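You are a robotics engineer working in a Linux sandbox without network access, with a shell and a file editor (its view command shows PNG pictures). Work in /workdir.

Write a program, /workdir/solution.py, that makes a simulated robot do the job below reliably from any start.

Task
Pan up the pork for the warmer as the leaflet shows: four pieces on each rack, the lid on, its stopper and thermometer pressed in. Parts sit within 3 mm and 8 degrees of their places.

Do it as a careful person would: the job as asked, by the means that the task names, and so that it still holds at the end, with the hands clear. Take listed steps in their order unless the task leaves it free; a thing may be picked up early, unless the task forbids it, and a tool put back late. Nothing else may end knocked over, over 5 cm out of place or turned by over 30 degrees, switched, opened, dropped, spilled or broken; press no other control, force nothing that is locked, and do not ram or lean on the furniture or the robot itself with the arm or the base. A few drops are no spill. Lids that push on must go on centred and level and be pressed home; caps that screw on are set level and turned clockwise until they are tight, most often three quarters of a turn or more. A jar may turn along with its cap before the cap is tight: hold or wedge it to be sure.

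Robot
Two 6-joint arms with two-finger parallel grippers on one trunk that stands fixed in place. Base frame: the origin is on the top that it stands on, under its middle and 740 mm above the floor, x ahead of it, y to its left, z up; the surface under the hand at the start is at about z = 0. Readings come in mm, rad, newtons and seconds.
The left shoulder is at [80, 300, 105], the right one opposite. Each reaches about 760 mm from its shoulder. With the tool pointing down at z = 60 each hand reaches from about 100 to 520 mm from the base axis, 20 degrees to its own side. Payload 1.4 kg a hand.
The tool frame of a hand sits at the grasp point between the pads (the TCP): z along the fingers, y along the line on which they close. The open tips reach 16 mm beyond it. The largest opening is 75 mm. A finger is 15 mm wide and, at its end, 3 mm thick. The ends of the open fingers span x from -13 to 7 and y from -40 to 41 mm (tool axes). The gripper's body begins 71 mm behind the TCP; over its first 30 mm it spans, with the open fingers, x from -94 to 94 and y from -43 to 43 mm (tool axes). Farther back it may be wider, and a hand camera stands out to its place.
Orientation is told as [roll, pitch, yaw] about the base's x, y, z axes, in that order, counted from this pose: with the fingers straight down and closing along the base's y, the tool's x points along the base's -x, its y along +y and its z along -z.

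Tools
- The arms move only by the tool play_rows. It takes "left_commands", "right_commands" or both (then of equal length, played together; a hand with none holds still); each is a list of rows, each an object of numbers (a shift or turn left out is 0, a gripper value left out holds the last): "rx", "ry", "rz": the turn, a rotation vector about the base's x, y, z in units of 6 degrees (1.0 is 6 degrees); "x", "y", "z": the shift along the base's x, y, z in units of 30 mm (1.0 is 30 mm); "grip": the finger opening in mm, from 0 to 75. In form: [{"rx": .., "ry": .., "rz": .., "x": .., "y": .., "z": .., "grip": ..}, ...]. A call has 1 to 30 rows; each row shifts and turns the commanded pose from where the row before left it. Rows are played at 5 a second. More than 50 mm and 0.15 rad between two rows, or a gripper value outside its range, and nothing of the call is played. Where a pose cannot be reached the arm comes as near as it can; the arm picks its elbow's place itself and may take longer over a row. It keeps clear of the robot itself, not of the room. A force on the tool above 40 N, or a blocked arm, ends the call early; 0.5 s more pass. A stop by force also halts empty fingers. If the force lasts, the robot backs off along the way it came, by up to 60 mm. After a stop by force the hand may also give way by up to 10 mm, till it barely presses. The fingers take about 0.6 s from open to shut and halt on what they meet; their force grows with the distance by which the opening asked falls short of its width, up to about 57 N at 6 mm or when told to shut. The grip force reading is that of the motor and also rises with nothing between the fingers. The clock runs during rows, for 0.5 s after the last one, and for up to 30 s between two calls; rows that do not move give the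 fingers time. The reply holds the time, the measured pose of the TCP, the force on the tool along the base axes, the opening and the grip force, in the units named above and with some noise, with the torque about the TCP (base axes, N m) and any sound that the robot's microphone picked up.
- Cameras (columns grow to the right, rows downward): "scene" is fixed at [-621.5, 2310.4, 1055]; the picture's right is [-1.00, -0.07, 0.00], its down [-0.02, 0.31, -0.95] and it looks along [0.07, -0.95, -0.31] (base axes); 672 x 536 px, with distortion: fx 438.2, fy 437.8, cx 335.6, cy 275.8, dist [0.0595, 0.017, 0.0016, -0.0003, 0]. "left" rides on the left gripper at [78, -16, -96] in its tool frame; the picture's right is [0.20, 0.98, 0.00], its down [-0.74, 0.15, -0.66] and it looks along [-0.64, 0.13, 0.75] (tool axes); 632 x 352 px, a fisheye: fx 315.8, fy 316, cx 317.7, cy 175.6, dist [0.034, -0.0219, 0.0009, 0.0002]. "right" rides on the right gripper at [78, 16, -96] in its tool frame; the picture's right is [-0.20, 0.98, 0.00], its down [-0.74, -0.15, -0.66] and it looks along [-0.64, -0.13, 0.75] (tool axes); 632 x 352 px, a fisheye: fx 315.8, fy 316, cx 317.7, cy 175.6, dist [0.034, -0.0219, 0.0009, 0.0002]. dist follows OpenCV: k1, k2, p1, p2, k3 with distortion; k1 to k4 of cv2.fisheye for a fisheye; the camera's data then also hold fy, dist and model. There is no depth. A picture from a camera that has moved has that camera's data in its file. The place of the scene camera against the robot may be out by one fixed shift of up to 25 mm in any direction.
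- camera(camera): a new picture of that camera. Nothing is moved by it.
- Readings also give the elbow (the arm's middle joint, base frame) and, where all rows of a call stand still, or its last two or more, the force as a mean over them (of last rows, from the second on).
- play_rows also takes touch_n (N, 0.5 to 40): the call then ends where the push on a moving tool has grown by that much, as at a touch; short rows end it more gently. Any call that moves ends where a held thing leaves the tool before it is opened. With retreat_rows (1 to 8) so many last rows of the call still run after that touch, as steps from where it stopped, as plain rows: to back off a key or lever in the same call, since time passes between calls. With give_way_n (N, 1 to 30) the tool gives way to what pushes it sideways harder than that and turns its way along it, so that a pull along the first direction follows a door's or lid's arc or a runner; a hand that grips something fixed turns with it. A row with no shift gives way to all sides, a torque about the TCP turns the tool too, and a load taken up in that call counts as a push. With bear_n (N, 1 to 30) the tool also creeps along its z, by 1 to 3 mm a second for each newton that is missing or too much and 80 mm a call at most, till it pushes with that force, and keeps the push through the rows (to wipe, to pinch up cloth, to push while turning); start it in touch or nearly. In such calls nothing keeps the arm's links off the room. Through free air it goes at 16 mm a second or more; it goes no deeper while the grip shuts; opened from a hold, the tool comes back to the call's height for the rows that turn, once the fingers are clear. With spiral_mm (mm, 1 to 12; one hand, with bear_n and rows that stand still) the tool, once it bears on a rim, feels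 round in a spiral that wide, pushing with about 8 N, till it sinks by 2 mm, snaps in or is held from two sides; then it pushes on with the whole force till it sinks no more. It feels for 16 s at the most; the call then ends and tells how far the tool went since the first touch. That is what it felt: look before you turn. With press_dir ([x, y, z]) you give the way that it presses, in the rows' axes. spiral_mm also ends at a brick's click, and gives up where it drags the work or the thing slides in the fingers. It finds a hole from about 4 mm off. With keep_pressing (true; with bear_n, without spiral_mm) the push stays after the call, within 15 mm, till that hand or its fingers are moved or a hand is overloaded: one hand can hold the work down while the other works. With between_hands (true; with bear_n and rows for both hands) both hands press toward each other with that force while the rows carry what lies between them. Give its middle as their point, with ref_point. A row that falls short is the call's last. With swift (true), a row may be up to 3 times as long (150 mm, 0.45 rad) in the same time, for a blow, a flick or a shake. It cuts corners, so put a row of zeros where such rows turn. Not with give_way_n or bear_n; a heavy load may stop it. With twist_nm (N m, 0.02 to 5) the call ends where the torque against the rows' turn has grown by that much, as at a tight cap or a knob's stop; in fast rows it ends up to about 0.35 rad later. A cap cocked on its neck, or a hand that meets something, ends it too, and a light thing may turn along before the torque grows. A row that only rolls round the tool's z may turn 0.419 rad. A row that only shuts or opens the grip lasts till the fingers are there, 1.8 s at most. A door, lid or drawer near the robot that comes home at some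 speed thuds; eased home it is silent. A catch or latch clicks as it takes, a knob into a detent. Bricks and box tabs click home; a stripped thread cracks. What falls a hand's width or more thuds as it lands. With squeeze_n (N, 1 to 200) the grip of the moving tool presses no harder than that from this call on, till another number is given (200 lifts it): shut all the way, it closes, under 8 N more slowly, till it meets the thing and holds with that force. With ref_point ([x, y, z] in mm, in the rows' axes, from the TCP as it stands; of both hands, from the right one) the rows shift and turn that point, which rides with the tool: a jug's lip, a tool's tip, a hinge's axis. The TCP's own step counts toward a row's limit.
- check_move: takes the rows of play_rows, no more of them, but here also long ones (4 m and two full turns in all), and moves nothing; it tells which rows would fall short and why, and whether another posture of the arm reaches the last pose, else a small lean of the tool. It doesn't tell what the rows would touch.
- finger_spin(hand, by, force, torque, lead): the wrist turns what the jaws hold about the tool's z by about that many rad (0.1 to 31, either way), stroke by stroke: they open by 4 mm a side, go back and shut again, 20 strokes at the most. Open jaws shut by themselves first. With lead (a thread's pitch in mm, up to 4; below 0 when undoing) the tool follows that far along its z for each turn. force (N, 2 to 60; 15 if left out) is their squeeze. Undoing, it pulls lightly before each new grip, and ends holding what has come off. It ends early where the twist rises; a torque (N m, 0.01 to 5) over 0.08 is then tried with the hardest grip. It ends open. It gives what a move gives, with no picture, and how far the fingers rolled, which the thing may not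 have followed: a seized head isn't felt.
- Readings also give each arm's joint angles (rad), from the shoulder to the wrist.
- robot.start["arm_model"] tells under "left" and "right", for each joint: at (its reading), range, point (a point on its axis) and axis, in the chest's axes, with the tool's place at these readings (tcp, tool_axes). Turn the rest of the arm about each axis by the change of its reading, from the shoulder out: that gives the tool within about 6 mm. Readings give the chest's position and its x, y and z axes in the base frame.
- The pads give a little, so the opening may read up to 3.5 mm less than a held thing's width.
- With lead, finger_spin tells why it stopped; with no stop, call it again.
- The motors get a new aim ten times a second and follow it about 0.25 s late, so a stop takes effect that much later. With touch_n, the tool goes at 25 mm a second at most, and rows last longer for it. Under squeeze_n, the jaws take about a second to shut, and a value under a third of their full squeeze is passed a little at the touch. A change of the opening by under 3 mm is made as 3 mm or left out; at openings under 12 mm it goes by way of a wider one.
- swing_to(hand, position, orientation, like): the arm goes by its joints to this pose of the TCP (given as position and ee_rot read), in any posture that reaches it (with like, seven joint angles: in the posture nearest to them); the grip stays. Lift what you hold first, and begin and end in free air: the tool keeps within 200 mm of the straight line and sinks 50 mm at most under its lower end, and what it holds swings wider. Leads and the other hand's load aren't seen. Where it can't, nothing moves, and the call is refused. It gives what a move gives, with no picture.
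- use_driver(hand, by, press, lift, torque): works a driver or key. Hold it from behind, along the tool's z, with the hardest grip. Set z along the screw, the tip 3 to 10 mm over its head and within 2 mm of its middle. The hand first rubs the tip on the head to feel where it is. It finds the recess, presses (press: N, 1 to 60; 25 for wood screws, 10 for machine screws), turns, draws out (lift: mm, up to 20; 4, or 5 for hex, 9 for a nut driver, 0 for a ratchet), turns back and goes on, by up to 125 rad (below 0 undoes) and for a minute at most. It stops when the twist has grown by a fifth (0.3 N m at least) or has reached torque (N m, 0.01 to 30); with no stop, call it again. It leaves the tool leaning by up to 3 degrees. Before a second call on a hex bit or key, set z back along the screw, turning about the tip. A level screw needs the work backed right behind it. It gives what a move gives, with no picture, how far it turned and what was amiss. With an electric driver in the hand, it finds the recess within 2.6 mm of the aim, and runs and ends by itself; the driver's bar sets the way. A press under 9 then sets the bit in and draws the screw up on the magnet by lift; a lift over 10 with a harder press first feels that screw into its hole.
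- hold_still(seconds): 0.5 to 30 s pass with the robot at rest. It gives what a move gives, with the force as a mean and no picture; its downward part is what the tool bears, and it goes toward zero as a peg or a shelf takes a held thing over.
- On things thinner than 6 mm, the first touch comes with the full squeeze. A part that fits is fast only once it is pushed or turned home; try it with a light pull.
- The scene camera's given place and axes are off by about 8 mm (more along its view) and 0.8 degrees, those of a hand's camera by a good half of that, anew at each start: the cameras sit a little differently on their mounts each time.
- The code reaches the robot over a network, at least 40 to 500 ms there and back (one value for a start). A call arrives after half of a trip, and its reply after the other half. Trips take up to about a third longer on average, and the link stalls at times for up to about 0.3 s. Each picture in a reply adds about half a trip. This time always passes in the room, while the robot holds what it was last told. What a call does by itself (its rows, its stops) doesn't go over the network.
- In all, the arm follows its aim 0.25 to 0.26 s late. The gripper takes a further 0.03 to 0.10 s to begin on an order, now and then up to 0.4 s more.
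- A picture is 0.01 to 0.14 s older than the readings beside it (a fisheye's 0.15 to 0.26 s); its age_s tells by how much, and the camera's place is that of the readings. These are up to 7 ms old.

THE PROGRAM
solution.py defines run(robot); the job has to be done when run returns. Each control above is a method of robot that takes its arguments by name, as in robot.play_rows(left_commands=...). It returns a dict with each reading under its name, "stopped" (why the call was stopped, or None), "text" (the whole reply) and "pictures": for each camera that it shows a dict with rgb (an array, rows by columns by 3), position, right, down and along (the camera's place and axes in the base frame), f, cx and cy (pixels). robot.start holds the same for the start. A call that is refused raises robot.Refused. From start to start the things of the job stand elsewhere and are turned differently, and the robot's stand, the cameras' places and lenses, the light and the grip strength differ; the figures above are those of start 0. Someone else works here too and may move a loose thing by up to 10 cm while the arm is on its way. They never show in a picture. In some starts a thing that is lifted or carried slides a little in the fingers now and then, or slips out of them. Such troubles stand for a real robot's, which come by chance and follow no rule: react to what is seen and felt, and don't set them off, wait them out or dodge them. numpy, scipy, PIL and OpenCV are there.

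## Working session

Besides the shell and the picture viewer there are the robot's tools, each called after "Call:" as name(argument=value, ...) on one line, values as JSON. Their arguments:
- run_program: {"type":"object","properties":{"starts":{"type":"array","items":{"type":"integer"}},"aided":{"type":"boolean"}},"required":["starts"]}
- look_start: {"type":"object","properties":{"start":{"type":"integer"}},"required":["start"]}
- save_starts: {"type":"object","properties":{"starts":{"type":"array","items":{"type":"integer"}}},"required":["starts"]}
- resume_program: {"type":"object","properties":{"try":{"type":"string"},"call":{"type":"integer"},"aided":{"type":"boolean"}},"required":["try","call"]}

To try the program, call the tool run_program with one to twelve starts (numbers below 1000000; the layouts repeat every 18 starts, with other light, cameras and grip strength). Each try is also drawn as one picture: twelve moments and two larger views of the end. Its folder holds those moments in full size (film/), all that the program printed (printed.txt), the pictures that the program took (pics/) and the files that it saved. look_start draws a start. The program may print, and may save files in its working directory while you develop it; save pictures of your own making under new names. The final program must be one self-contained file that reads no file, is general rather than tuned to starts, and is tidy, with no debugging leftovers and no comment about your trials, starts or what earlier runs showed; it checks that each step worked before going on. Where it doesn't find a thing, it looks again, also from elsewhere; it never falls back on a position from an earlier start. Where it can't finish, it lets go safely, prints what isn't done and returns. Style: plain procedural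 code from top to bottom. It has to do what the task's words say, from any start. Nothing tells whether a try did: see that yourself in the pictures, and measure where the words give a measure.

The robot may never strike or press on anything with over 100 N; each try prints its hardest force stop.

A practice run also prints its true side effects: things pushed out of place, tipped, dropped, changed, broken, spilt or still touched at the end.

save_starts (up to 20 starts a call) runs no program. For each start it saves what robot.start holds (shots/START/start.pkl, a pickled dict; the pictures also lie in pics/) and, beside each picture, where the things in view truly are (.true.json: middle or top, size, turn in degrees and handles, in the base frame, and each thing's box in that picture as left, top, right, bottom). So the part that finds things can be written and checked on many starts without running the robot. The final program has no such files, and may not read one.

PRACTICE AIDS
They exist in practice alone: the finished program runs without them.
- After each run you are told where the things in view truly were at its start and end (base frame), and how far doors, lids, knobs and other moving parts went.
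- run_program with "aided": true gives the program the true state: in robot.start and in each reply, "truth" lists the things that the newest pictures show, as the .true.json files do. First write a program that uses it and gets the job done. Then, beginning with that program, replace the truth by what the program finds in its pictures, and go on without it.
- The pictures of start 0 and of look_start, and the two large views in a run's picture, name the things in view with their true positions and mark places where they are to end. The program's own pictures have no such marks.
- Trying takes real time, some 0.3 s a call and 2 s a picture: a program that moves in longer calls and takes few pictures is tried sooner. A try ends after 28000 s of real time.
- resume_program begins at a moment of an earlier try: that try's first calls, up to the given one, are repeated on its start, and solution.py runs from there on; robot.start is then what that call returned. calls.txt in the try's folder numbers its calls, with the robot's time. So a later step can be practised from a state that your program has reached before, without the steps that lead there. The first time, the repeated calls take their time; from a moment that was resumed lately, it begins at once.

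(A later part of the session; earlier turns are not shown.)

```bash
cd /workdir; ls; ls src dev runs; wc -l src/* dev/*.py; cat src/a_base.py src/b_models.py
```

```text
dev
pics
runs
shots
solution.py
src
start0
v
dev:
b1.py
ba.pkl
ba.py
cal_start11.pkl
cal_start4.pkl
cam.py
data.py
e1.py
e2.py
e3.py
e4.py
f1.py
f2.py
f3.py
f4.py
geo.py
kin.py
layouts.py
lcal.pkl
lcal.py
lcal2.pkl
lcal2.py
leaf.py
lfit.py
lfit2.py
lib.py
logs.py
m.py
mont.py
mount.py
o1.py
s1.py
s2.py
shim.py
sv.py
sv2.py
t.py
ws.py
xlib.py

runs:
002_start4
003_start4
004_start11
004_start4
005_start4
006_start0
006_start1
006_start12
006_start14
006_start16
006_start17
006_start2
006_start3
006_start5
006_start6
006_start7
006_start9

src:
a_base.py
b_models.py
c_fit.py
d_search.py
e_filter.py
  164 src/a_base.py
   93 src/b_models.py
  150 src/c_fit.py
   62 src/d_search.py
  141 src/e_filter.py
   31 dev/b1.py
   35 dev/ba.py
    9 dev/cam.py
   37 dev/data.py
   30 dev/e1.py
   25 dev/e2.py
   31 dev/e3.py
   31 dev/e4.py
   16 dev/f1.py
   13 dev/f2.py
    9 dev/f3.py
   25 dev/f4.py
   65 dev/geo.py
   17 dev/kin.py
   22 dev/layouts.py
   60 dev/lcal.py
   55 dev/lcal2.py
   11 dev/leaf.py
   50 dev/lfit.py
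   34 dev/lfit2.py
   34 dev/lib.py
   29 dev/logs.py
   12 dev/m.py
   17 dev/mont.py
   12 dev/mount.py
   12 dev/o1.py
   19 dev/s1.py
   51 dev/s2.py
   27 dev/shim.py
   37 dev/sv.py
   31 dev/sv2.py
   15 dev/t.py
   17 dev/ws.py
  112 dev/xlib.py
 1641 total
"""Pan up the pork: two racks with four pieces each, then the lid, its stopper and its thermometer.

Lengths are in mm and poses are 4 x 4 matrices in the frame of the table.  The hand cameras fit
models of the parts; one Kalman filter holds the poses of the parts and the errors of both arms.
"""
from types import SimpleNamespace as Record

import cv2
import numpy as np
from scipy.spatial.transform import Rotation

# ------------------------------------------------------------------ poses

UP = np.array([0.0, 0.0, 1.0])
DEG = np.pi / 180


def shift(x=0.0, y=0.0, z=0.0):
    pose = np.eye(4)
    pose[:3, 3] = x, y, z
    return pose


def turn(axis, angle):
    """Rotation about axis 0, 1 or 2; an array of angles gives a stack of poses."""
    angle = np.asarray(angle, float)
    pose = np.zeros(angle.shape + (4, 4))
    i, j = (axis + 1) % 3, (axis + 2) % 3
    pose[..., axis, axis] = pose[..., 3, 3] = 1
    pose[..., i, i] = pose[..., j, j] = np.cos(angle)
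    pose[..., j, i] = np.sin(angle)
    pose[..., i, j] = -np.sin(angle)
    return pose


def inverse(pose):
    return np.linalg.inv(pose)


def carry(pose, points):
    return points @ np.swapaxes(pose[..., :3, :3], -1, -2) + pose[..., None, :3, 3]


def nudge(pose, step):
    """Shift a pose by step[:3] and turn it about its own origin by the rotation vector step[3:]."""
    moved = pose.copy()
    moved[:3, :3] = cv2.Rodrigues(np.array(step[3:], float))[0] @ pose[:3, :3]
    moved[:3, 3] += step[:3]
    return moved


def difference(pose, origin):
    """The step that nudges origin to pose."""
    rotation = Rotation.from_matrix(pose[:3, :3] @ origin[:3, :3].T)
    return np.r_[pose[:3, 3] - origin[:3, 3], rotation.as_rotvec()]


def heading(pose):
    return np.arctan2(pose[1, 0], pose[0, 0])


def length(vectors):
    return np.sqrt(np.sum(np.square(vectors), axis=-1))


def unit(vectors):
    return vectors / (length(vectors)[..., None] + 1e-9)


# ------------------------------------------------------------------ arms

SIDE = {"left": 1.0, "right": -1.0}
JOINT_LOW = np.array([-2.583, -1.536, 0.40, -1.536, 0.25, -2.059])
JOINT_HIGH = np.array([3.019, 2.059, 3.054, 1.536, 2.89, 2.059])
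UPPER_ARM, FOREARM, ELBOW_BEND = 264.0, np.hypot(60, 245), np.arctan2(60, 245)
TCP_FROM_WRIST = np.array([44.0, 0.0, 166.3])
FINGERS_DOWN = turn(1, np.pi)


def mount(hand):
    return shift(60, 300 * SIDE[hand], 105)


def links(hand, joints):
    """Frames of the six links and of the tool, for one set of joint angles or a stack of them."""
    side, q = SIDE[hand], np.moveaxis(np.asarray(joints, float), -1, 0)
    frames = [mount(hand) @ turn(2, -side * q[0])]
    for step in (shift(20) @ turn(1, q[1]), shift(z=UPPER_ARM) @ turn(1, q[2]),
                 shift(-60, 0, 245) @ turn(1, q[3]), shift(z=74) @ turn(0, side * (np.pi / 2 - q[4])),
                 turn(2, -side * q[5]), shift(*TCP_FROM_WRIST)):
        frames.append(frames[-1] @ step)
    return np.stack(frames, -3)


def solve_joints(hand, tool):
    """Joint angles for tool poses; NaN where the wrist is out of reach."""
    side = SIDE[hand]
    wrist = tool[..., :3, 3] - tool[..., :3, :3] @ TCP_FROM_WRIST - mount(hand)[:3, 3]
    azimuth = np.arctan2(wrist[..., 1], wrist[..., 0])
    local = turn(2, -azimuth) @ tool
    pitch = np.arctan2(local[..., 0, 2], local[..., 2, 2]) % (2 * np.pi)
    swing = np.arcsin(np.clip(-local[..., 1, 2], -1, 1))
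    rest = turn(0, -swing) @ turn(1, -pitch) @ local
    out = np.hypot(wrist[..., 0], wrist[..., 1]) - 20 - 74 * np.sin(pitch)
    rise = wrist[..., 2] - 74 * np.cos(pitch)
    cosine = (out ** 2 + rise ** 2 - UPPER_ARM ** 2 - FOREARM ** 2) / (2 * UPPER_ARM * FOREARM)
    bend = np.arccos(np.where(np.abs(cosine) < 1, cosine, np.nan))
    shoulder = np.arctan2(out, rise) - np.arctan2(FOREARM * np.sin(bend), UPPER_ARM + FOREARM * np.cos(bend))
    elbow = bend + ELBOW_BEND
    return np.stack([-side * azimuth, shoulder, elbow, pitch - shoulder - elbow, np.pi / 2 - side * swing,
                     -side * np.arctan2(rest[..., 1, 0], rest[..., 0, 0])], -1)


def joint_room(joints):
    """Angle left to the nearest joint limit; negative where there is no solution."""
    return np.nan_to_num(np.minimum(joints - JOINT_LOW, JOINT_HIGH - joints).min(-1), nan=-1.0)


def joint_axes(hand, frames):
    side = SIDE[hand]
    return np.stack([frames[..., link, :3, axis] * sign for link, (axis, sign) in
                     enumerate([(2, -side), (1, 1), (1, 1), (1, 1), (0, -side), (2, -side)])], -2)


def weight_torques(hand, frames, load=0.0):
    """Torque in N m that the arm's own weight and a load in kg put on each joint."""
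    origins = frames[..., :3, 3]
    along = frames[..., 6, :3, 2]
    masses = [(1, 1.47, (origins[..., 1, :] + origins[..., 2, :]) / 2),
              (2, 0.98, (origins[..., 2, :] + origins[..., 3, :]) / 2),
              (3, 0.46, (origins[..., 3, :] + origins[..., 4, :]) / 2),
              (4, 0.35, origins[..., 4, :] + 10 * along),
              (5, 0.60, origins[..., 4, :] + 80 * along), (5, load, origins[..., 6, :])]
    axes, torques = joint_axes(hand, frames), np.zeros(frames.shape[:-3] + (6,))
    for link, mass, centre in masses:
        lever = centre[..., None, :] - origins[..., :link + 1, :]
        torques[..., :link + 1] += 9.81e-3 * mass * (lever[..., 0] * axes[..., :link + 1, 1]
                                                     - lever[..., 1] * axes[..., :link + 1, 0])
    return torques


# ------------------------------------------------------------------ cameras

FOCAL, CENTRE = np.array([315.8, 316.0]), np.array([317.7, 175.6])
DISTORTION = (0.034, -0.0219, 0.0009, 0.0002)
WIDTH, HEIGHT = 632, 352


def camera_mount(hand):
    side = SIDE[hand]
    axes = [[0.2028 * side, 0.9792, 0], [-0.7386, 0.1529 * side, -0.6566], [-0.643, 0.1332 * side, 0.7542]]
    pose = shift(78, -16.2 * side, -96.3)
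    pose[:3, :3] = Rotation.from_matrix(np.transpose(axes)).as_matrix()
    return pose


def project(points):
    """Pixels of points given in the frame of a hand camera."""
    radius = np.hypot(points[..., 0], points[..., 1]) + 1e-9
    angle = np.minimum(np.arctan2(radius, points[..., 2]), 1.5)
    bent = angle * np.polyval(DISTORTION[::-1] + (1.0,), angle ** 2)
    return CENTRE + FOCAL * points[..., :2] * (bent / radius)[..., None]


# ------------------------------------------------------------------ models of the things

GREY, MEAT, RED, BLUE = range(4)


def strip(corners, spacing, radius=0.0, bright=0, face=(0, 0), up=UP):
    """Edge samples along a polyline.

    A row holds the point, the tangent, the brighter side, the direction that it shows to, the radius
    if it is a bright bar, and the picture channel.  Sides count outward from a counterclockwise loop.
    """
    corners = np.array(corners, float)
    steps = np.diff(corners, axis=0)
    ends = np.r_[0, np.cumsum(length(steps))]
    count = max(round(ends[-1] / spacing), 1)
    places = (np.arange(count) + 0.5) * ends[-1] / count
    index = np.searchsorted(ends, places) - 1
    tangents = unit(steps[index])
    outward = unit(np.cross(tangents, up))
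    return np.column_stack([corners[index] + (places - ends[index])[:, None] * tangents, tangents, bright * outward,
                            face[0] * outward + face[1] * np.array(up), np.full(count, radius), np.full(count, GREY)])


def loop(half_x, half_y, corner, z, x=0.0, y=0.0):
    """A closed counterclockwise rectangle with round corners."""
    arcs = []
    for quarter, signs in enumerate([(1, 1), (-1, 1), (-1, -1), (1, -1)]):
        angles = (quarter + np.linspace(0, 1, 7)) * np.pi / 2
        centre = np.multiply(signs, (half_x - corner, half_y - corner)) + (x, y)
        arcs.append(np.c_[centre + corner * np.c_[np.cos(angles), np.sin(angles)], np.full(7, z)])
    return np.vstack(arcs + [arcs[0][:1]])


def ring(radius, z, x=0.0, y=0.0):
    return loop(radius, radius, radius, z, x, y)


def slab(half_x, half_y, corner, low, high, x=0.0, y=0.0, wall=1e3):
    """An upright solid over a rounded rectangle; hollow if a wall thickness is given."""
    return np.array([x, y, (low + high) / 2, half_x - corner, half_y - corner, (high - low) / 2, corner, wall])


def distance_to(solids, points, beyond):
    """Signed distance from points to the nearest of the (pose, slabs) solids, exact up to beyond."""
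    flat = points.reshape(-1, 3)
    nearest = np.full(len(flat), beyond + 1.0)
    for pose, slabs in solids:
        local = (flat - pose[:3, 3]) @ pose[:3, :3]
        size = slabs[:, 3:6] + slabs[:, 6:7] * [1, 1, 0] + beyond
        close = np.all((local > (slabs[:, :3] - size).min(0)) & (local < (slabs[:, :3] + size).max(0)), 1)
        if close.any():
            x, y, z = np.moveaxis(np.abs(local[close, None] - slabs[:, :3]) - slabs[:, 3:6], -1, 0)
            side = np.hypot(np.maximum(x, 0), np.maximum(y, 0)) + np.minimum(np.maximum(x, y), 0) - slabs[:, 6]
            side = np.maximum(side, -side - slabs[:, 7])
            gap = np.hypot(np.maximum(side, 0), np.maximum(z, 0)) + np.minimum(np.maximum(side, z), 0)
            nearest[close] = np.minimum(nearest[close], gap.min(1))
    return nearest.reshape(points.shape[:-1])


def model(name, slabs, edges=(), bodies=(), channel=GREY, roughness=0.3, spacing=3.0, needed=0.45, period=np.pi):
    return Record(name=name, slabs=np.array(slabs), edges=np.vstack([np.zeros((0, 14)), *edges]), bodies=list(bodies),
                  channel=channel, roughness=roughness, spacing=spacing, needed=needed, period=period)


def rack_model(name, deck, half_width):
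    """Wires along x at the height deck, raised cross bars, a tab in the middle and four legs."""
    edges = [strip([(-128, y, deck), (128, y, deck)], 20, 1.2) for y in np.linspace(-60, 60, 11)]
    for x, rise in ((-134.3, 7.3), (-73.7, 7.3), (73.7, 7.3), (134.3, 7.3), (-134.3, 0), (134.3, 0)):
        edges.append(strip([(x, -56, deck + rise), (x, 56, deck + rise)], 5 if rise else 10, 1.5))
    edges.append(strip([(0, -22, deck + 31), (0, 22, deck + 31)], 4, 2))
    slabs = [slab(136, 62, 0, deck - 2, deck + 1.5), slab(2, 25, 0, deck, deck + 33)]
    slabs += [slab(1.5, 62, 0, deck, deck + 9, x) for x in (-134.3, -73.7, 73.7, 134.3)]
    slabs += [slab(2, 2, 0, 0, deck, x, y) for x in (-116, 116) for y in (2 - half_width, half_width - 2)]
    return model(name, slabs, edges)


LOW_DECK, TALL_DECK = 7.5, 60.5
PAN = model("pan", [slab(158, 92, 39, 55, 60, wall=8), slab(153, 87, 34, 30, 55, wall=7),
                    slab(148, 82, 30, 0, 30, wall=7), slab(145, 80, 30, 0, 2)],
            [strip(loop(150, 84, 31, 60), 7, bright=1), strip(loop(158, 92, 39, 60), 7)])
LOW_RACK = rack_model("low rack", LOW_DECK, 62.5)
TALL_RACK = rack_model("tall rack", TALL_DECK, 76)
LID = model("lid", [slab(157, 91, 39, 0, 9), slab(149, 83, 30, 9, 45), slab(144, 78, 26, 45, 79),
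                    slab(42, 6, 6, 79, 113)],
            [strip(loop(157, 90.6, 39, 7), 9, face=(1, 0.1)), strip(loop(140, 74, 24, 72), 9, face=(1, 0.8)),
             strip(loop(130, 64, 13, 77), 12), strip([(-24, 0, 107.5), (24, 0, 107.5)], 4, 5),
             strip(ring(11.3, 80, -74), 3.5, bright=-1), strip(ring(4.8, 80, -74), 3, bright=1),
             strip(ring(9.3, 80, 74), 3.5, bright=-1)], needed=0.35)
GRATE = model("grate", [slab(152, 140, 4, 0, 18)],
              [strip([(-146, y, 16.5), (146, y, 16.5)], 20, 1.5) for y in np.linspace(-129.5, 129.5, 15)]
              + [strip(loop(152, 140, 4, 14), 8)], needed=0.35)
```

```bash
cd /workdir; cat src/c_fit.py src/d_search.py src/e_filter.py
```

```text
# ------------------------------------------------------------------ fitting a model to a picture

def edges_of(kind, pose, camera):
    """The model's edges in the table frame, with the outline that its round bodies show to this camera."""
    edges = np.vstack([kind.edges] + outline(kind, (inverse(pose) @ camera)[:3, 3]))
    edges[:, :12] = (edges[:, :12].reshape(-1, 4, 3) @ pose[:3, :3].T).reshape(-1, 12)
    edges[:, :3] += pose[:3, 3]
    return edges


def outline(kind, eye):
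    """Edge samples round the union of the model's convex bodies, as seen from eye."""
    ahead = unit(-eye)
    across = unit(np.cross(ahead, np.eye(3)[np.argmin(np.abs(ahead))]))
    plane = np.stack([across, np.cross(ahead, across)], 1)

    def flatten(points):
        return np.float32(1000 * (points - eye) @ plane / ((points - eye) @ ahead)[:, None])

    rims = [body[cv2.convexHull(flatten(body), returnPoints=False)[:, 0]] for body in kind.bodies]
    parts = []
    for rim in rims:
        part = strip(np.vstack([rim, rim[:1]]), kind.spacing, bright=-1, up=ahead)
        for other in rims:
            if other is not rim:
                polygon = flatten(other)
                part = part[[cv2.pointPolygonTest(polygon, point, True) < -1 for point in flatten(part[:, :3]).tolist()]]
        part[:, 13] = kind.channel
        parts.append(part)
    return parts


def sample(image, pixels):
    flat = np.float32(pixels).reshape(len(pixels), -1, 2)
    return cv2.remap(image, flat, None, cv2.INTER_LINEAR, borderMode=cv2.BORDER_REPLICATE).reshape(pixels.shape[:-1])


def in_picture(view, points):
    """Which points lie in the part of the picture that the fingers leave free."""
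    pixels = project(carry(inverse(view.camera), points))
    inside = np.all((pixels > 0) & (pixels < [WIDTH - 1, HEIGHT - 1]), -1)
    columns, rows = np.moveaxis(np.where(inside[..., None], pixels, 0).round().astype(int), -1, 0)
    return inside & view.free[rows, columns]


def in_sight(view, edges, screens):
    """Which edge samples face the camera, lie in the picture and are not behind one of the screens."""
    back = view.camera[:3, 3] - edges[:, :3]
    seen = in_picture(view, edges[:, :3]) & (np.sum(back * edges[:, 9:12], 1) >= 0)
    seen &= length(np.cross(unit(back), edges[:, 3:6])) > 0.2
    if screens and seen.any():
        steps = np.minimum(np.geomspace(5, 220, 16), length(back[seen])[:, None] - 30)
        rays = edges[seen, None, :3] + steps[..., None] * unit(back[seen])[:, None]
        seen[seen] = distance_to(screens, rays, 0).min(1) > 0
    return seen


def profiles(view, edges, centre, reach):
    """How strongly each edge shows at half-pixel steps across it, and how a change of pose moves it."""
    into_camera = inverse(view.camera)
    points = edges[:, :3]
    pixels = project(carry(into_camera, points))
    slopes = np.stack([project(carry(into_camera, points + step)) - pixels for step in np.eye(3)], 1)
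    along = unit(np.einsum("ni,nij->nj", edges[:, 3:6], slopes))
    across = along[:, ::-1] * [1, -1]
    gradient = np.einsum("nij,nj->ni", slopes, across)
    offsets = np.arange(-reach, reach + 0.1, 0.5)
    is_bar = edges[:, 12] > 0
    half_width = np.where(is_bar, np.maximum(length(gradient) * edges[:, 12], 0.9), 0)
    sides = np.stack([-half_width + 0.8, -half_width - 0.8, half_width + 0.8, half_width - 0.8], 1)
    spots = (pixels[:, None, None, None] + (sides[:, :, None] + offsets)[..., None, None] * across[:, None, None, None]
             + np.array([-1.5, 0, 1.5])[:, None] * along[:, None, None, None])
    values = np.zeros(spots.shape[:3])
    for channel in np.unique(edges[:, 13]).astype(int):
        chosen = edges[:, 13] == channel
        values[chosen] = sample(view.images[channel], spots[chosen]).mean(-1)
    rise, fall = values[:, 0] - values[:, 1], values[:, 3] - values[:, 2]
    sign = np.sign(np.sum(gradient * edges[:, 6:9], 1))[:, None]
    strength = np.where(is_bar[:, None], (rise + fall) / 2 - np.abs(rise - fall) / 4,
                        np.where(sign == 0, np.abs(rise), rise * sign))
    return strength, np.hstack([gradient, np.cross(points - centre, gradient)])


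def peaks(strength):
    """Offsets in pixels and weights of the local maxima of each profile."""
    before, here, after = strength[:, :-2], strength[:, 1:-1], strength[:, 2:]
    is_peak = (here >= before) & (here > after) & (here > 0.025)
    offsets = (np.arange(here.shape[1]) - (here.shape[1] - 1) / 2) / 2
    offsets = offsets + 0.25 * (before - after) / np.minimum(before - 2 * here + after, -1e-6)
    return np.where(is_peak, offsets, 0), np.where(is_peak, np.tanh(here / 0.12), 0)


def best_guess(strength, jacobian, spread):
    """The change of pose, drawn from its spread, that puts the most samples on edges."""
    random = np.random.default_rng(0)
    root, rows = np.linalg.cholesky(spread), np.arange(len(strength))
    response = np.float32(np.pad(np.tanh(np.maximum(strength, 0) / 0.15), ((0, 0), (1, 1))))
    middle = response.shape[1] // 2
    chosen = np.zeros((1, 6))
    for size, count in ((1.1, 1500), (0.45, 60), (0.2, 50), (0.08, 40)):
        blur = max(size * middle / 16, 1)
        smooth = cv2.GaussianBlur(response, (0, 1), blur, sigmaY=0.01)
        draws = np.vstack([chosen, (chosen + size * random.normal(size=(count, len(chosen), 6))).reshape(-1, 6)])
        columns = np.clip(np.rint(2 * draws @ (jacobian @ root).T).astype(int) + middle, 0, 2 * middle)
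        scores = smooth[rows, columns].mean(1) - 0.002 * length(draws) ** 2
        chosen = draws[np.argsort(-scores)[:10]]
    return root @ chosen[0]


def fit(view, kind, expected, spread, screens=(), start=None):
    """Fit a model near its expected pose; gives the pose, its spread and how well the edges were found."""
    pose, firmness = expected if start is None else start, np.linalg.inv(spread)
    result = Record(pose=expected, spread=spread, score=0.0, share=0.0, surprise=0.0, step=np.zeros(6))
    for stage, width in enumerate((0, 1.5, 1.0, 0.7)):
        edges = edges_of(kind, pose, view.camera)
        if stage < 2 or kind.bodies:
            seen = in_sight(view, edges, screens)
        if seen.sum() < 12:
            return result
        edges = edges[seen]
        if stage == 0:
            jacobian = profiles(view, edges, pose[:3, 3], 0)[1]
            near = spread if start is None else np.linalg.inv(firmness + np.diag(NEAR ** -2.0))
            reach = np.ceil(min(3 * np.percentile(np.sqrt(np.sum(jacobian @ near * jacobian, 1)), 80), 30))
            if reach > 3:
                pose = nudge(pose, best_guess(*profiles(view, edges, pose[:3, 3], reach), near))
            continue
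        slack = np.hypot(1, kind.roughness * FOCAL[0] / length(pose[:3, 3] - view.camera[:3, 3]))
        width *= slack
        reach = np.ceil(5 * width)
        strength, jacobian = profiles(view, edges, pose[:3, 3], reach)
        offsets, weights = peaks(strength)
        so_far, step = difference(pose, expected), np.zeros(6)
        for _ in range(4):
            belief = weights * np.exp(-0.5 * ((offsets - (jacobian @ step)[:, None]) / width) ** 2)
            total = belief.sum(1)
            trust = total / (total + 0.15) / slack ** 2
            target = np.sum(belief * offsets, 1) / (total + 1e-9)
            information = firmness + jacobian.T @ (jacobian * trust[:, None])
            step = np.linalg.solve(information, jacobian.T @ (trust * target) - firmness @ so_far)
        pose = nudge(pose, step)
    chance = min(weights.sum(1).mean() * 1.25 * width / (reach - 0.5), 0.8)
    step = difference(pose, expected)
    return Record(pose=pose, spread=np.linalg.inv(information), step=step, surprise=step @ firmness @ step,
                  score=(belief.max(1).mean() - chance) / (1 - chance), share=seen.mean(), edges=edges, found=belief.max(1))


NEAR = np.array([4, 4, 6, 2 * DEG, 2 * DEG, 2 * DEG])


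# ------------------------------------------------------------------ searching a picture

CELL = 6.0
DIRECTIONS = np.arange(12) * np.pi / 12


def ground(centre, radius, z, cell):
    """A level square grid of points, indexed by x and then by y."""
    steps = np.arange(-radius, radius, cell) + cell / 2
    x, y = np.meshgrid(centre[0] + steps, centre[1] + steps, indexing="ij")
    return np.stack([x, y, np.full_like(x, z)], -1)


def edge_maps(view, centre, radius, z):
    """Per cell of a level plane and per direction: how clearly a step up, a step down or a bar shows."""
    points = ground(centre, radius, z, CELL / 2)
    seen = in_picture(view, points) & (length(points - view.camera[:3, 3]) < 750)
    flat = sample(view.images[GREY], project(carry(inverse(view.camera), points)))
    dx, dy, dxx, dyy, dxy = (cv2.Sobel(flat, -1, in_y, in_x, scale=0.25)
                             for in_x, in_y in ((1, 0), (0, 1), (2, 0), (0, 2), (1, 1)))
    slope, twist = np.hypot(dx, dy) + 1e-6, np.hypot(dxx - dyy, 2 * dxy) + 1e-6
    step_size = np.tanh(slope / 0.15) * seen
    bar_size = np.tanh(np.maximum(twist - dxx - dyy, 0) / 0.4) * seen
    maps = []
    for angle in DIRECTIONS.tolist():
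        cosine = (dx * np.float32(np.cos(angle)) + dy * np.float32(np.sin(angle))) / slope
        double = ((dyy - dxx) * np.float32(np.cos(2 * angle)) - 2 * dxy * np.float32(np.sin(2 * angle))) / twist
        layers = [size * np.maximum(1 - (1 - agreement) / fade, 0) for size, agreement, fade in
                  ((step_size, cosine, 0.1), (step_size, -cosine, 0.1), (bar_size, double, 0.4))]
        maps.append([cv2.dilate(layer, np.ones((4, 4)))[1::2, 1::2] for layer in layers])
    maps = np.array(maps)
    maps = np.concatenate([maps, maps[:, :2].max(1, keepdims=True)], 1)
    return maps - 0.6 * maps.mean(0)


def search(view, kind, centre, radius, floor=0.0, count=3, cache=None):
    """The level poses within radius of centre that best explain the edges in a picture."""
    cache = {} if cache is None else cache
    margin, size = 34, 2 * round(radius / CELL)
    edges = kind.edges[::max(len(kind.edges) // 110, 1)]
    levels = (np.round((edges[:, 2] + floor) / 16 + 0.01) * 16).tolist()
    for z in set(levels) - set(cache):
        cache[z] = edge_maps(view, centre, (size / 2 + margin) * CELL, z)
    normals = np.cross(edges[:, 3:6], UP)
    polarity = np.sign(np.sum(normals * edges[:, 6:9], 1))
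    yaws = np.arange(0, kind.period, 4 * DEG)
    scores = np.zeros((len(yaws), size, size), np.float32)
    for score, yaw in zip(scores, yaws):
        cells = np.rint(carry(turn(2, yaw), edges[:, :3])[:, :2] / CELL).astype(int) + margin
        facing = np.rint((np.arctan2(normals[:, 1], normals[:, 0]) + yaw + np.pi * (polarity < 0)) * 12 / np.pi) % 24
        layers = np.where(edges[:, 12] > 0, 2, np.where(polarity == 0, 3, facing // 12))
        for (i, j), z, direction, layer in zip(cells.tolist(), levels, (facing % 12).astype(int), layers.astype(int)):
            score += cache[z][direction, layer, i:i + size, j:j + size]
    best, best_yaw, poses = scores.max(0), yaws[scores.argmax(0)], []
    for _ in range(count):
        i, j = np.unravel_index(best.argmax(), best.shape)
        x, y = centre[:2] + (np.array([i, j]) - size / 2 + 0.5) * CELL
        poses.append(shift(x, y, floor) @ turn(2, best_yaw[i, j]))
        best[max(i - 3, 0):i + 4, max(j - 3, 0):j + 4] = -np.inf
    return poses


# ------------------------------------------------------------------ the estimate of arms and things

# An arm's errors: joint offsets, joint give per N m, a drift that fades with posture, and its mount.
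OFFSETS, GIVE, DRIFT, BASE = slice(0, 6), slice(6, 12), slice(12, 18), slice(18, 24)
USUAL_ERRORS = np.r_[np.zeros(6), np.array([0, 0.04, 0.05, 0.42, 0.6, 1.0]) * DEG, np.zeros(12)]
ERROR_SIZES = np.r_[np.r_[[2.0] * 6, 0.001, 0.03, 0.03, 0.2, 0.3, 0.7, [0.08] * 6] * DEG, 4, 4, 4, [0.8 * DEG] * 3]
ON_TABLE = np.array([200, 200, 0.3, 0.1 * DEG, 0.1 * DEG, 1.0])


def new_world(robot):
    arms = {hand: Record(hand=hand, errors=USUAL_ERRORS.copy(), slot=slice(24 * index, 24 * index + 24),
                         camera=camera_mount(hand), held=None, last_look=np.zeros(6))
            for index, hand in enumerate(SIDE)}
    return Record(robot=robot, arms=arms, things=[], spread=np.diag(np.tile(ERROR_SIZES, 2) ** 2))


def joint_errors(arm, joints):
    torques = weight_torques(arm.hand, links(arm.hand, joints), arm.held.kind.mass if arm.held else 0.0)
    return arm.errors[OFFSETS] + arm.errors[DRIFT] + arm.errors[GIVE] * torques


def mount_error(arm):
    return nudge(mount(arm.hand), arm.errors[BASE]) @ inverse(mount(arm.hand))


def true_links(arm, joints):
    """Where the links truly are at these joint readings."""
    return mount_error(arm) @ links(arm.hand, joints + joint_errors(arm, joints))


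def joints_for(arm, tool):
    """The joint readings at which the tool truly has this pose."""
    joints = solve_joints(arm.hand, inverse(mount_error(arm)) @ tool)
    return joints - joint_errors(arm, joints)


def aim(view):
    view.camera = true_links(view.arm, view.joints)[6] @ view.arm.camera


def add_thing(world, kind, pose, sizes):
    count = len(world.spread)
    world.spread = np.pad(world.spread, (0, 6))
    thing = Record(kind=kind, slot=slice(count, count + 6))
    world.things.append(thing)
    forget(world, thing, pose, sizes)
    return thing


def forget(world, thing, pose, sizes):
    """Start a thing's estimate anew at this pose."""
    thing.pose = pose
    world.spread[thing.slot] = world.spread[:, thing.slot] = 0
    world.spread[thing.slot, thing.slot] = np.diag(np.square(sizes))


def fade_drift(world, view):
    """The part of an arm's error that belongs to one posture is forgotten as the arm moves on."""
    arm = view.arm
    kept = np.exp(-length(view.joints - arm.last_look) / 1.2)
    arm.last_look = view.joints
    arm.errors[DRIFT] *= kept
    index = np.arange(arm.slot.start, arm.slot.stop)[DRIFT]
    world.spread[index] *= kept
    world.spread[:, index] *= kept
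    world.spread[index, index] += (1 - kept ** 2) * ERROR_SIZES[DRIFT] ** 2
    aim(view)


def expectation(world, view, thing):
    """How the estimate's errors shift a thing in the eye of a camera, and the spread of that shift."""
    hand, centre = view.arm.hand, thing.pose[:3, 3]
    frames = true_links(view.arm, view.joints)
    axes = joint_axes(hand, frames)
    by_joint = np.hstack([np.cross(axes, centre - frames[:6, :3, 3]), axes]).T
    by_mount = np.eye(6)
    by_mount[:3, 3:] = np.cross(np.eye(3), centre - mount(hand)[:3, 3]).T
    effect = np.zeros((6, len(world.spread)))
    effect[:, thing.slot] = np.eye(6)
    effect[:, view.arm.slot] = -np.hstack([by_joint, by_joint * weight_torques(hand, frames), by_joint, by_mount])
    return effect, effect @ world.spread @ effect.T + fit_noise(thing.kind, centre - view.camera[:3, 3])


def fit_noise(kind, ray):
    """What a fit to one picture may be off by, for the model is not exact; most of it along the ray."""
    span = length(kind.slabs[:, 3:5] + kind.slabs[:, 6:7]).max()
    error = kind.roughness + length(ray) / 2000
    noise = np.diag(np.square([error] * 3 + [2 * error / span] * 2 + [error / span]))
    noise[:3, :3] += np.outer(ray, ray) * (error / span) ** 2
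    return noise


def absorb(world, effect, spread, found):
    """Kalman update with a fit that was made under this spread."""
    gain = np.linalg.solve(spread, effect @ world.spread).T
    change = gain @ found.step
    world.spread -= gain @ (spread - found.spread) @ gain.T
    for arm in world.arms.values():
        arm.errors += change[arm.slot]
    for thing in world.things:
        thing.pose = nudge(thing.pose, change[thing.slot])


def free_pixels(arm, opening):
    """The part of the picture that the gripper does not cover."""
    free = np.ones((HEIGHT, WIDTH), np.uint8)
    parts = [FINGER[rows] * [1, side, 1] + [0, side * opening / 2, 0] for side in (1, -1) for rows in FINGER_PARTS]
    for corners in parts + [loop(45, 48, 0, -60, -38)[::7], loop(45, 48, 0, -75, -38)[::7]]:
        shares = np.linspace(0, 1, 5)[:, None, None, None]
        dense = (shares * corners + (1 - shares) * corners[:, None]).reshape(-1, 3)
        cv2.fillConvexPoly(free, cv2.convexHull(project(carry(inverse(arm.camera), dense)).astype(np.int32)), 0)
    return cv2.erode(free, np.ones((9, 9)), borderValue=0) > 0


FINGER = np.array([(6.7, 0, 16), (6.7, 2.6, 16), (-5.5, 0, 16), (-5.5, 2.6, 16),
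                   (6.7, 0, -10.4), (6.7, 7.5, -10.4), (-27, 0, -10.4), (-27, 7.5, -10.4),
                   (6.7, 2, -53.3), (6.7, 25.5, -53.3), (-64, 2, -53.3), (-64, 25.5, -53.3),
                   (6.7, 2, -72), (6.7, 25.5, -72), (-64, 2, -72), (-64, 25.5, -72)])
FINGER_PARTS = slice(0, 8), slice(4, 16)


def finger_model(opening):
    edges = []
    for side in (1, -1):
        corners = FINGER * [1, side, 1] + [0, side * opening / 2, 0]
        edges += [strip(corners[[0, 1, 5, 9]], 2, bright=-side, up=(1, 0, 0)),
                  strip([(-5.6, side * opening / 2, 15.3), (-48, side * (opening / 2 + 2.2), -34.6)], 3,
                        bright=side, up=(1, 0, 0))]
    return model("fingers", [], edges)


def make_view(arm, joints, opening, rgb):
    view = Record(arm=arm, joints=joints, free=free_pixels(arm, opening), images=channels(rgb))
    aim(view)
    return view


def channels(rgb):
    return [cv2.GaussianBlur(np.log(rgb.astype(np.float32).mean(2) + 12), (0, 0), 0.7)]
```

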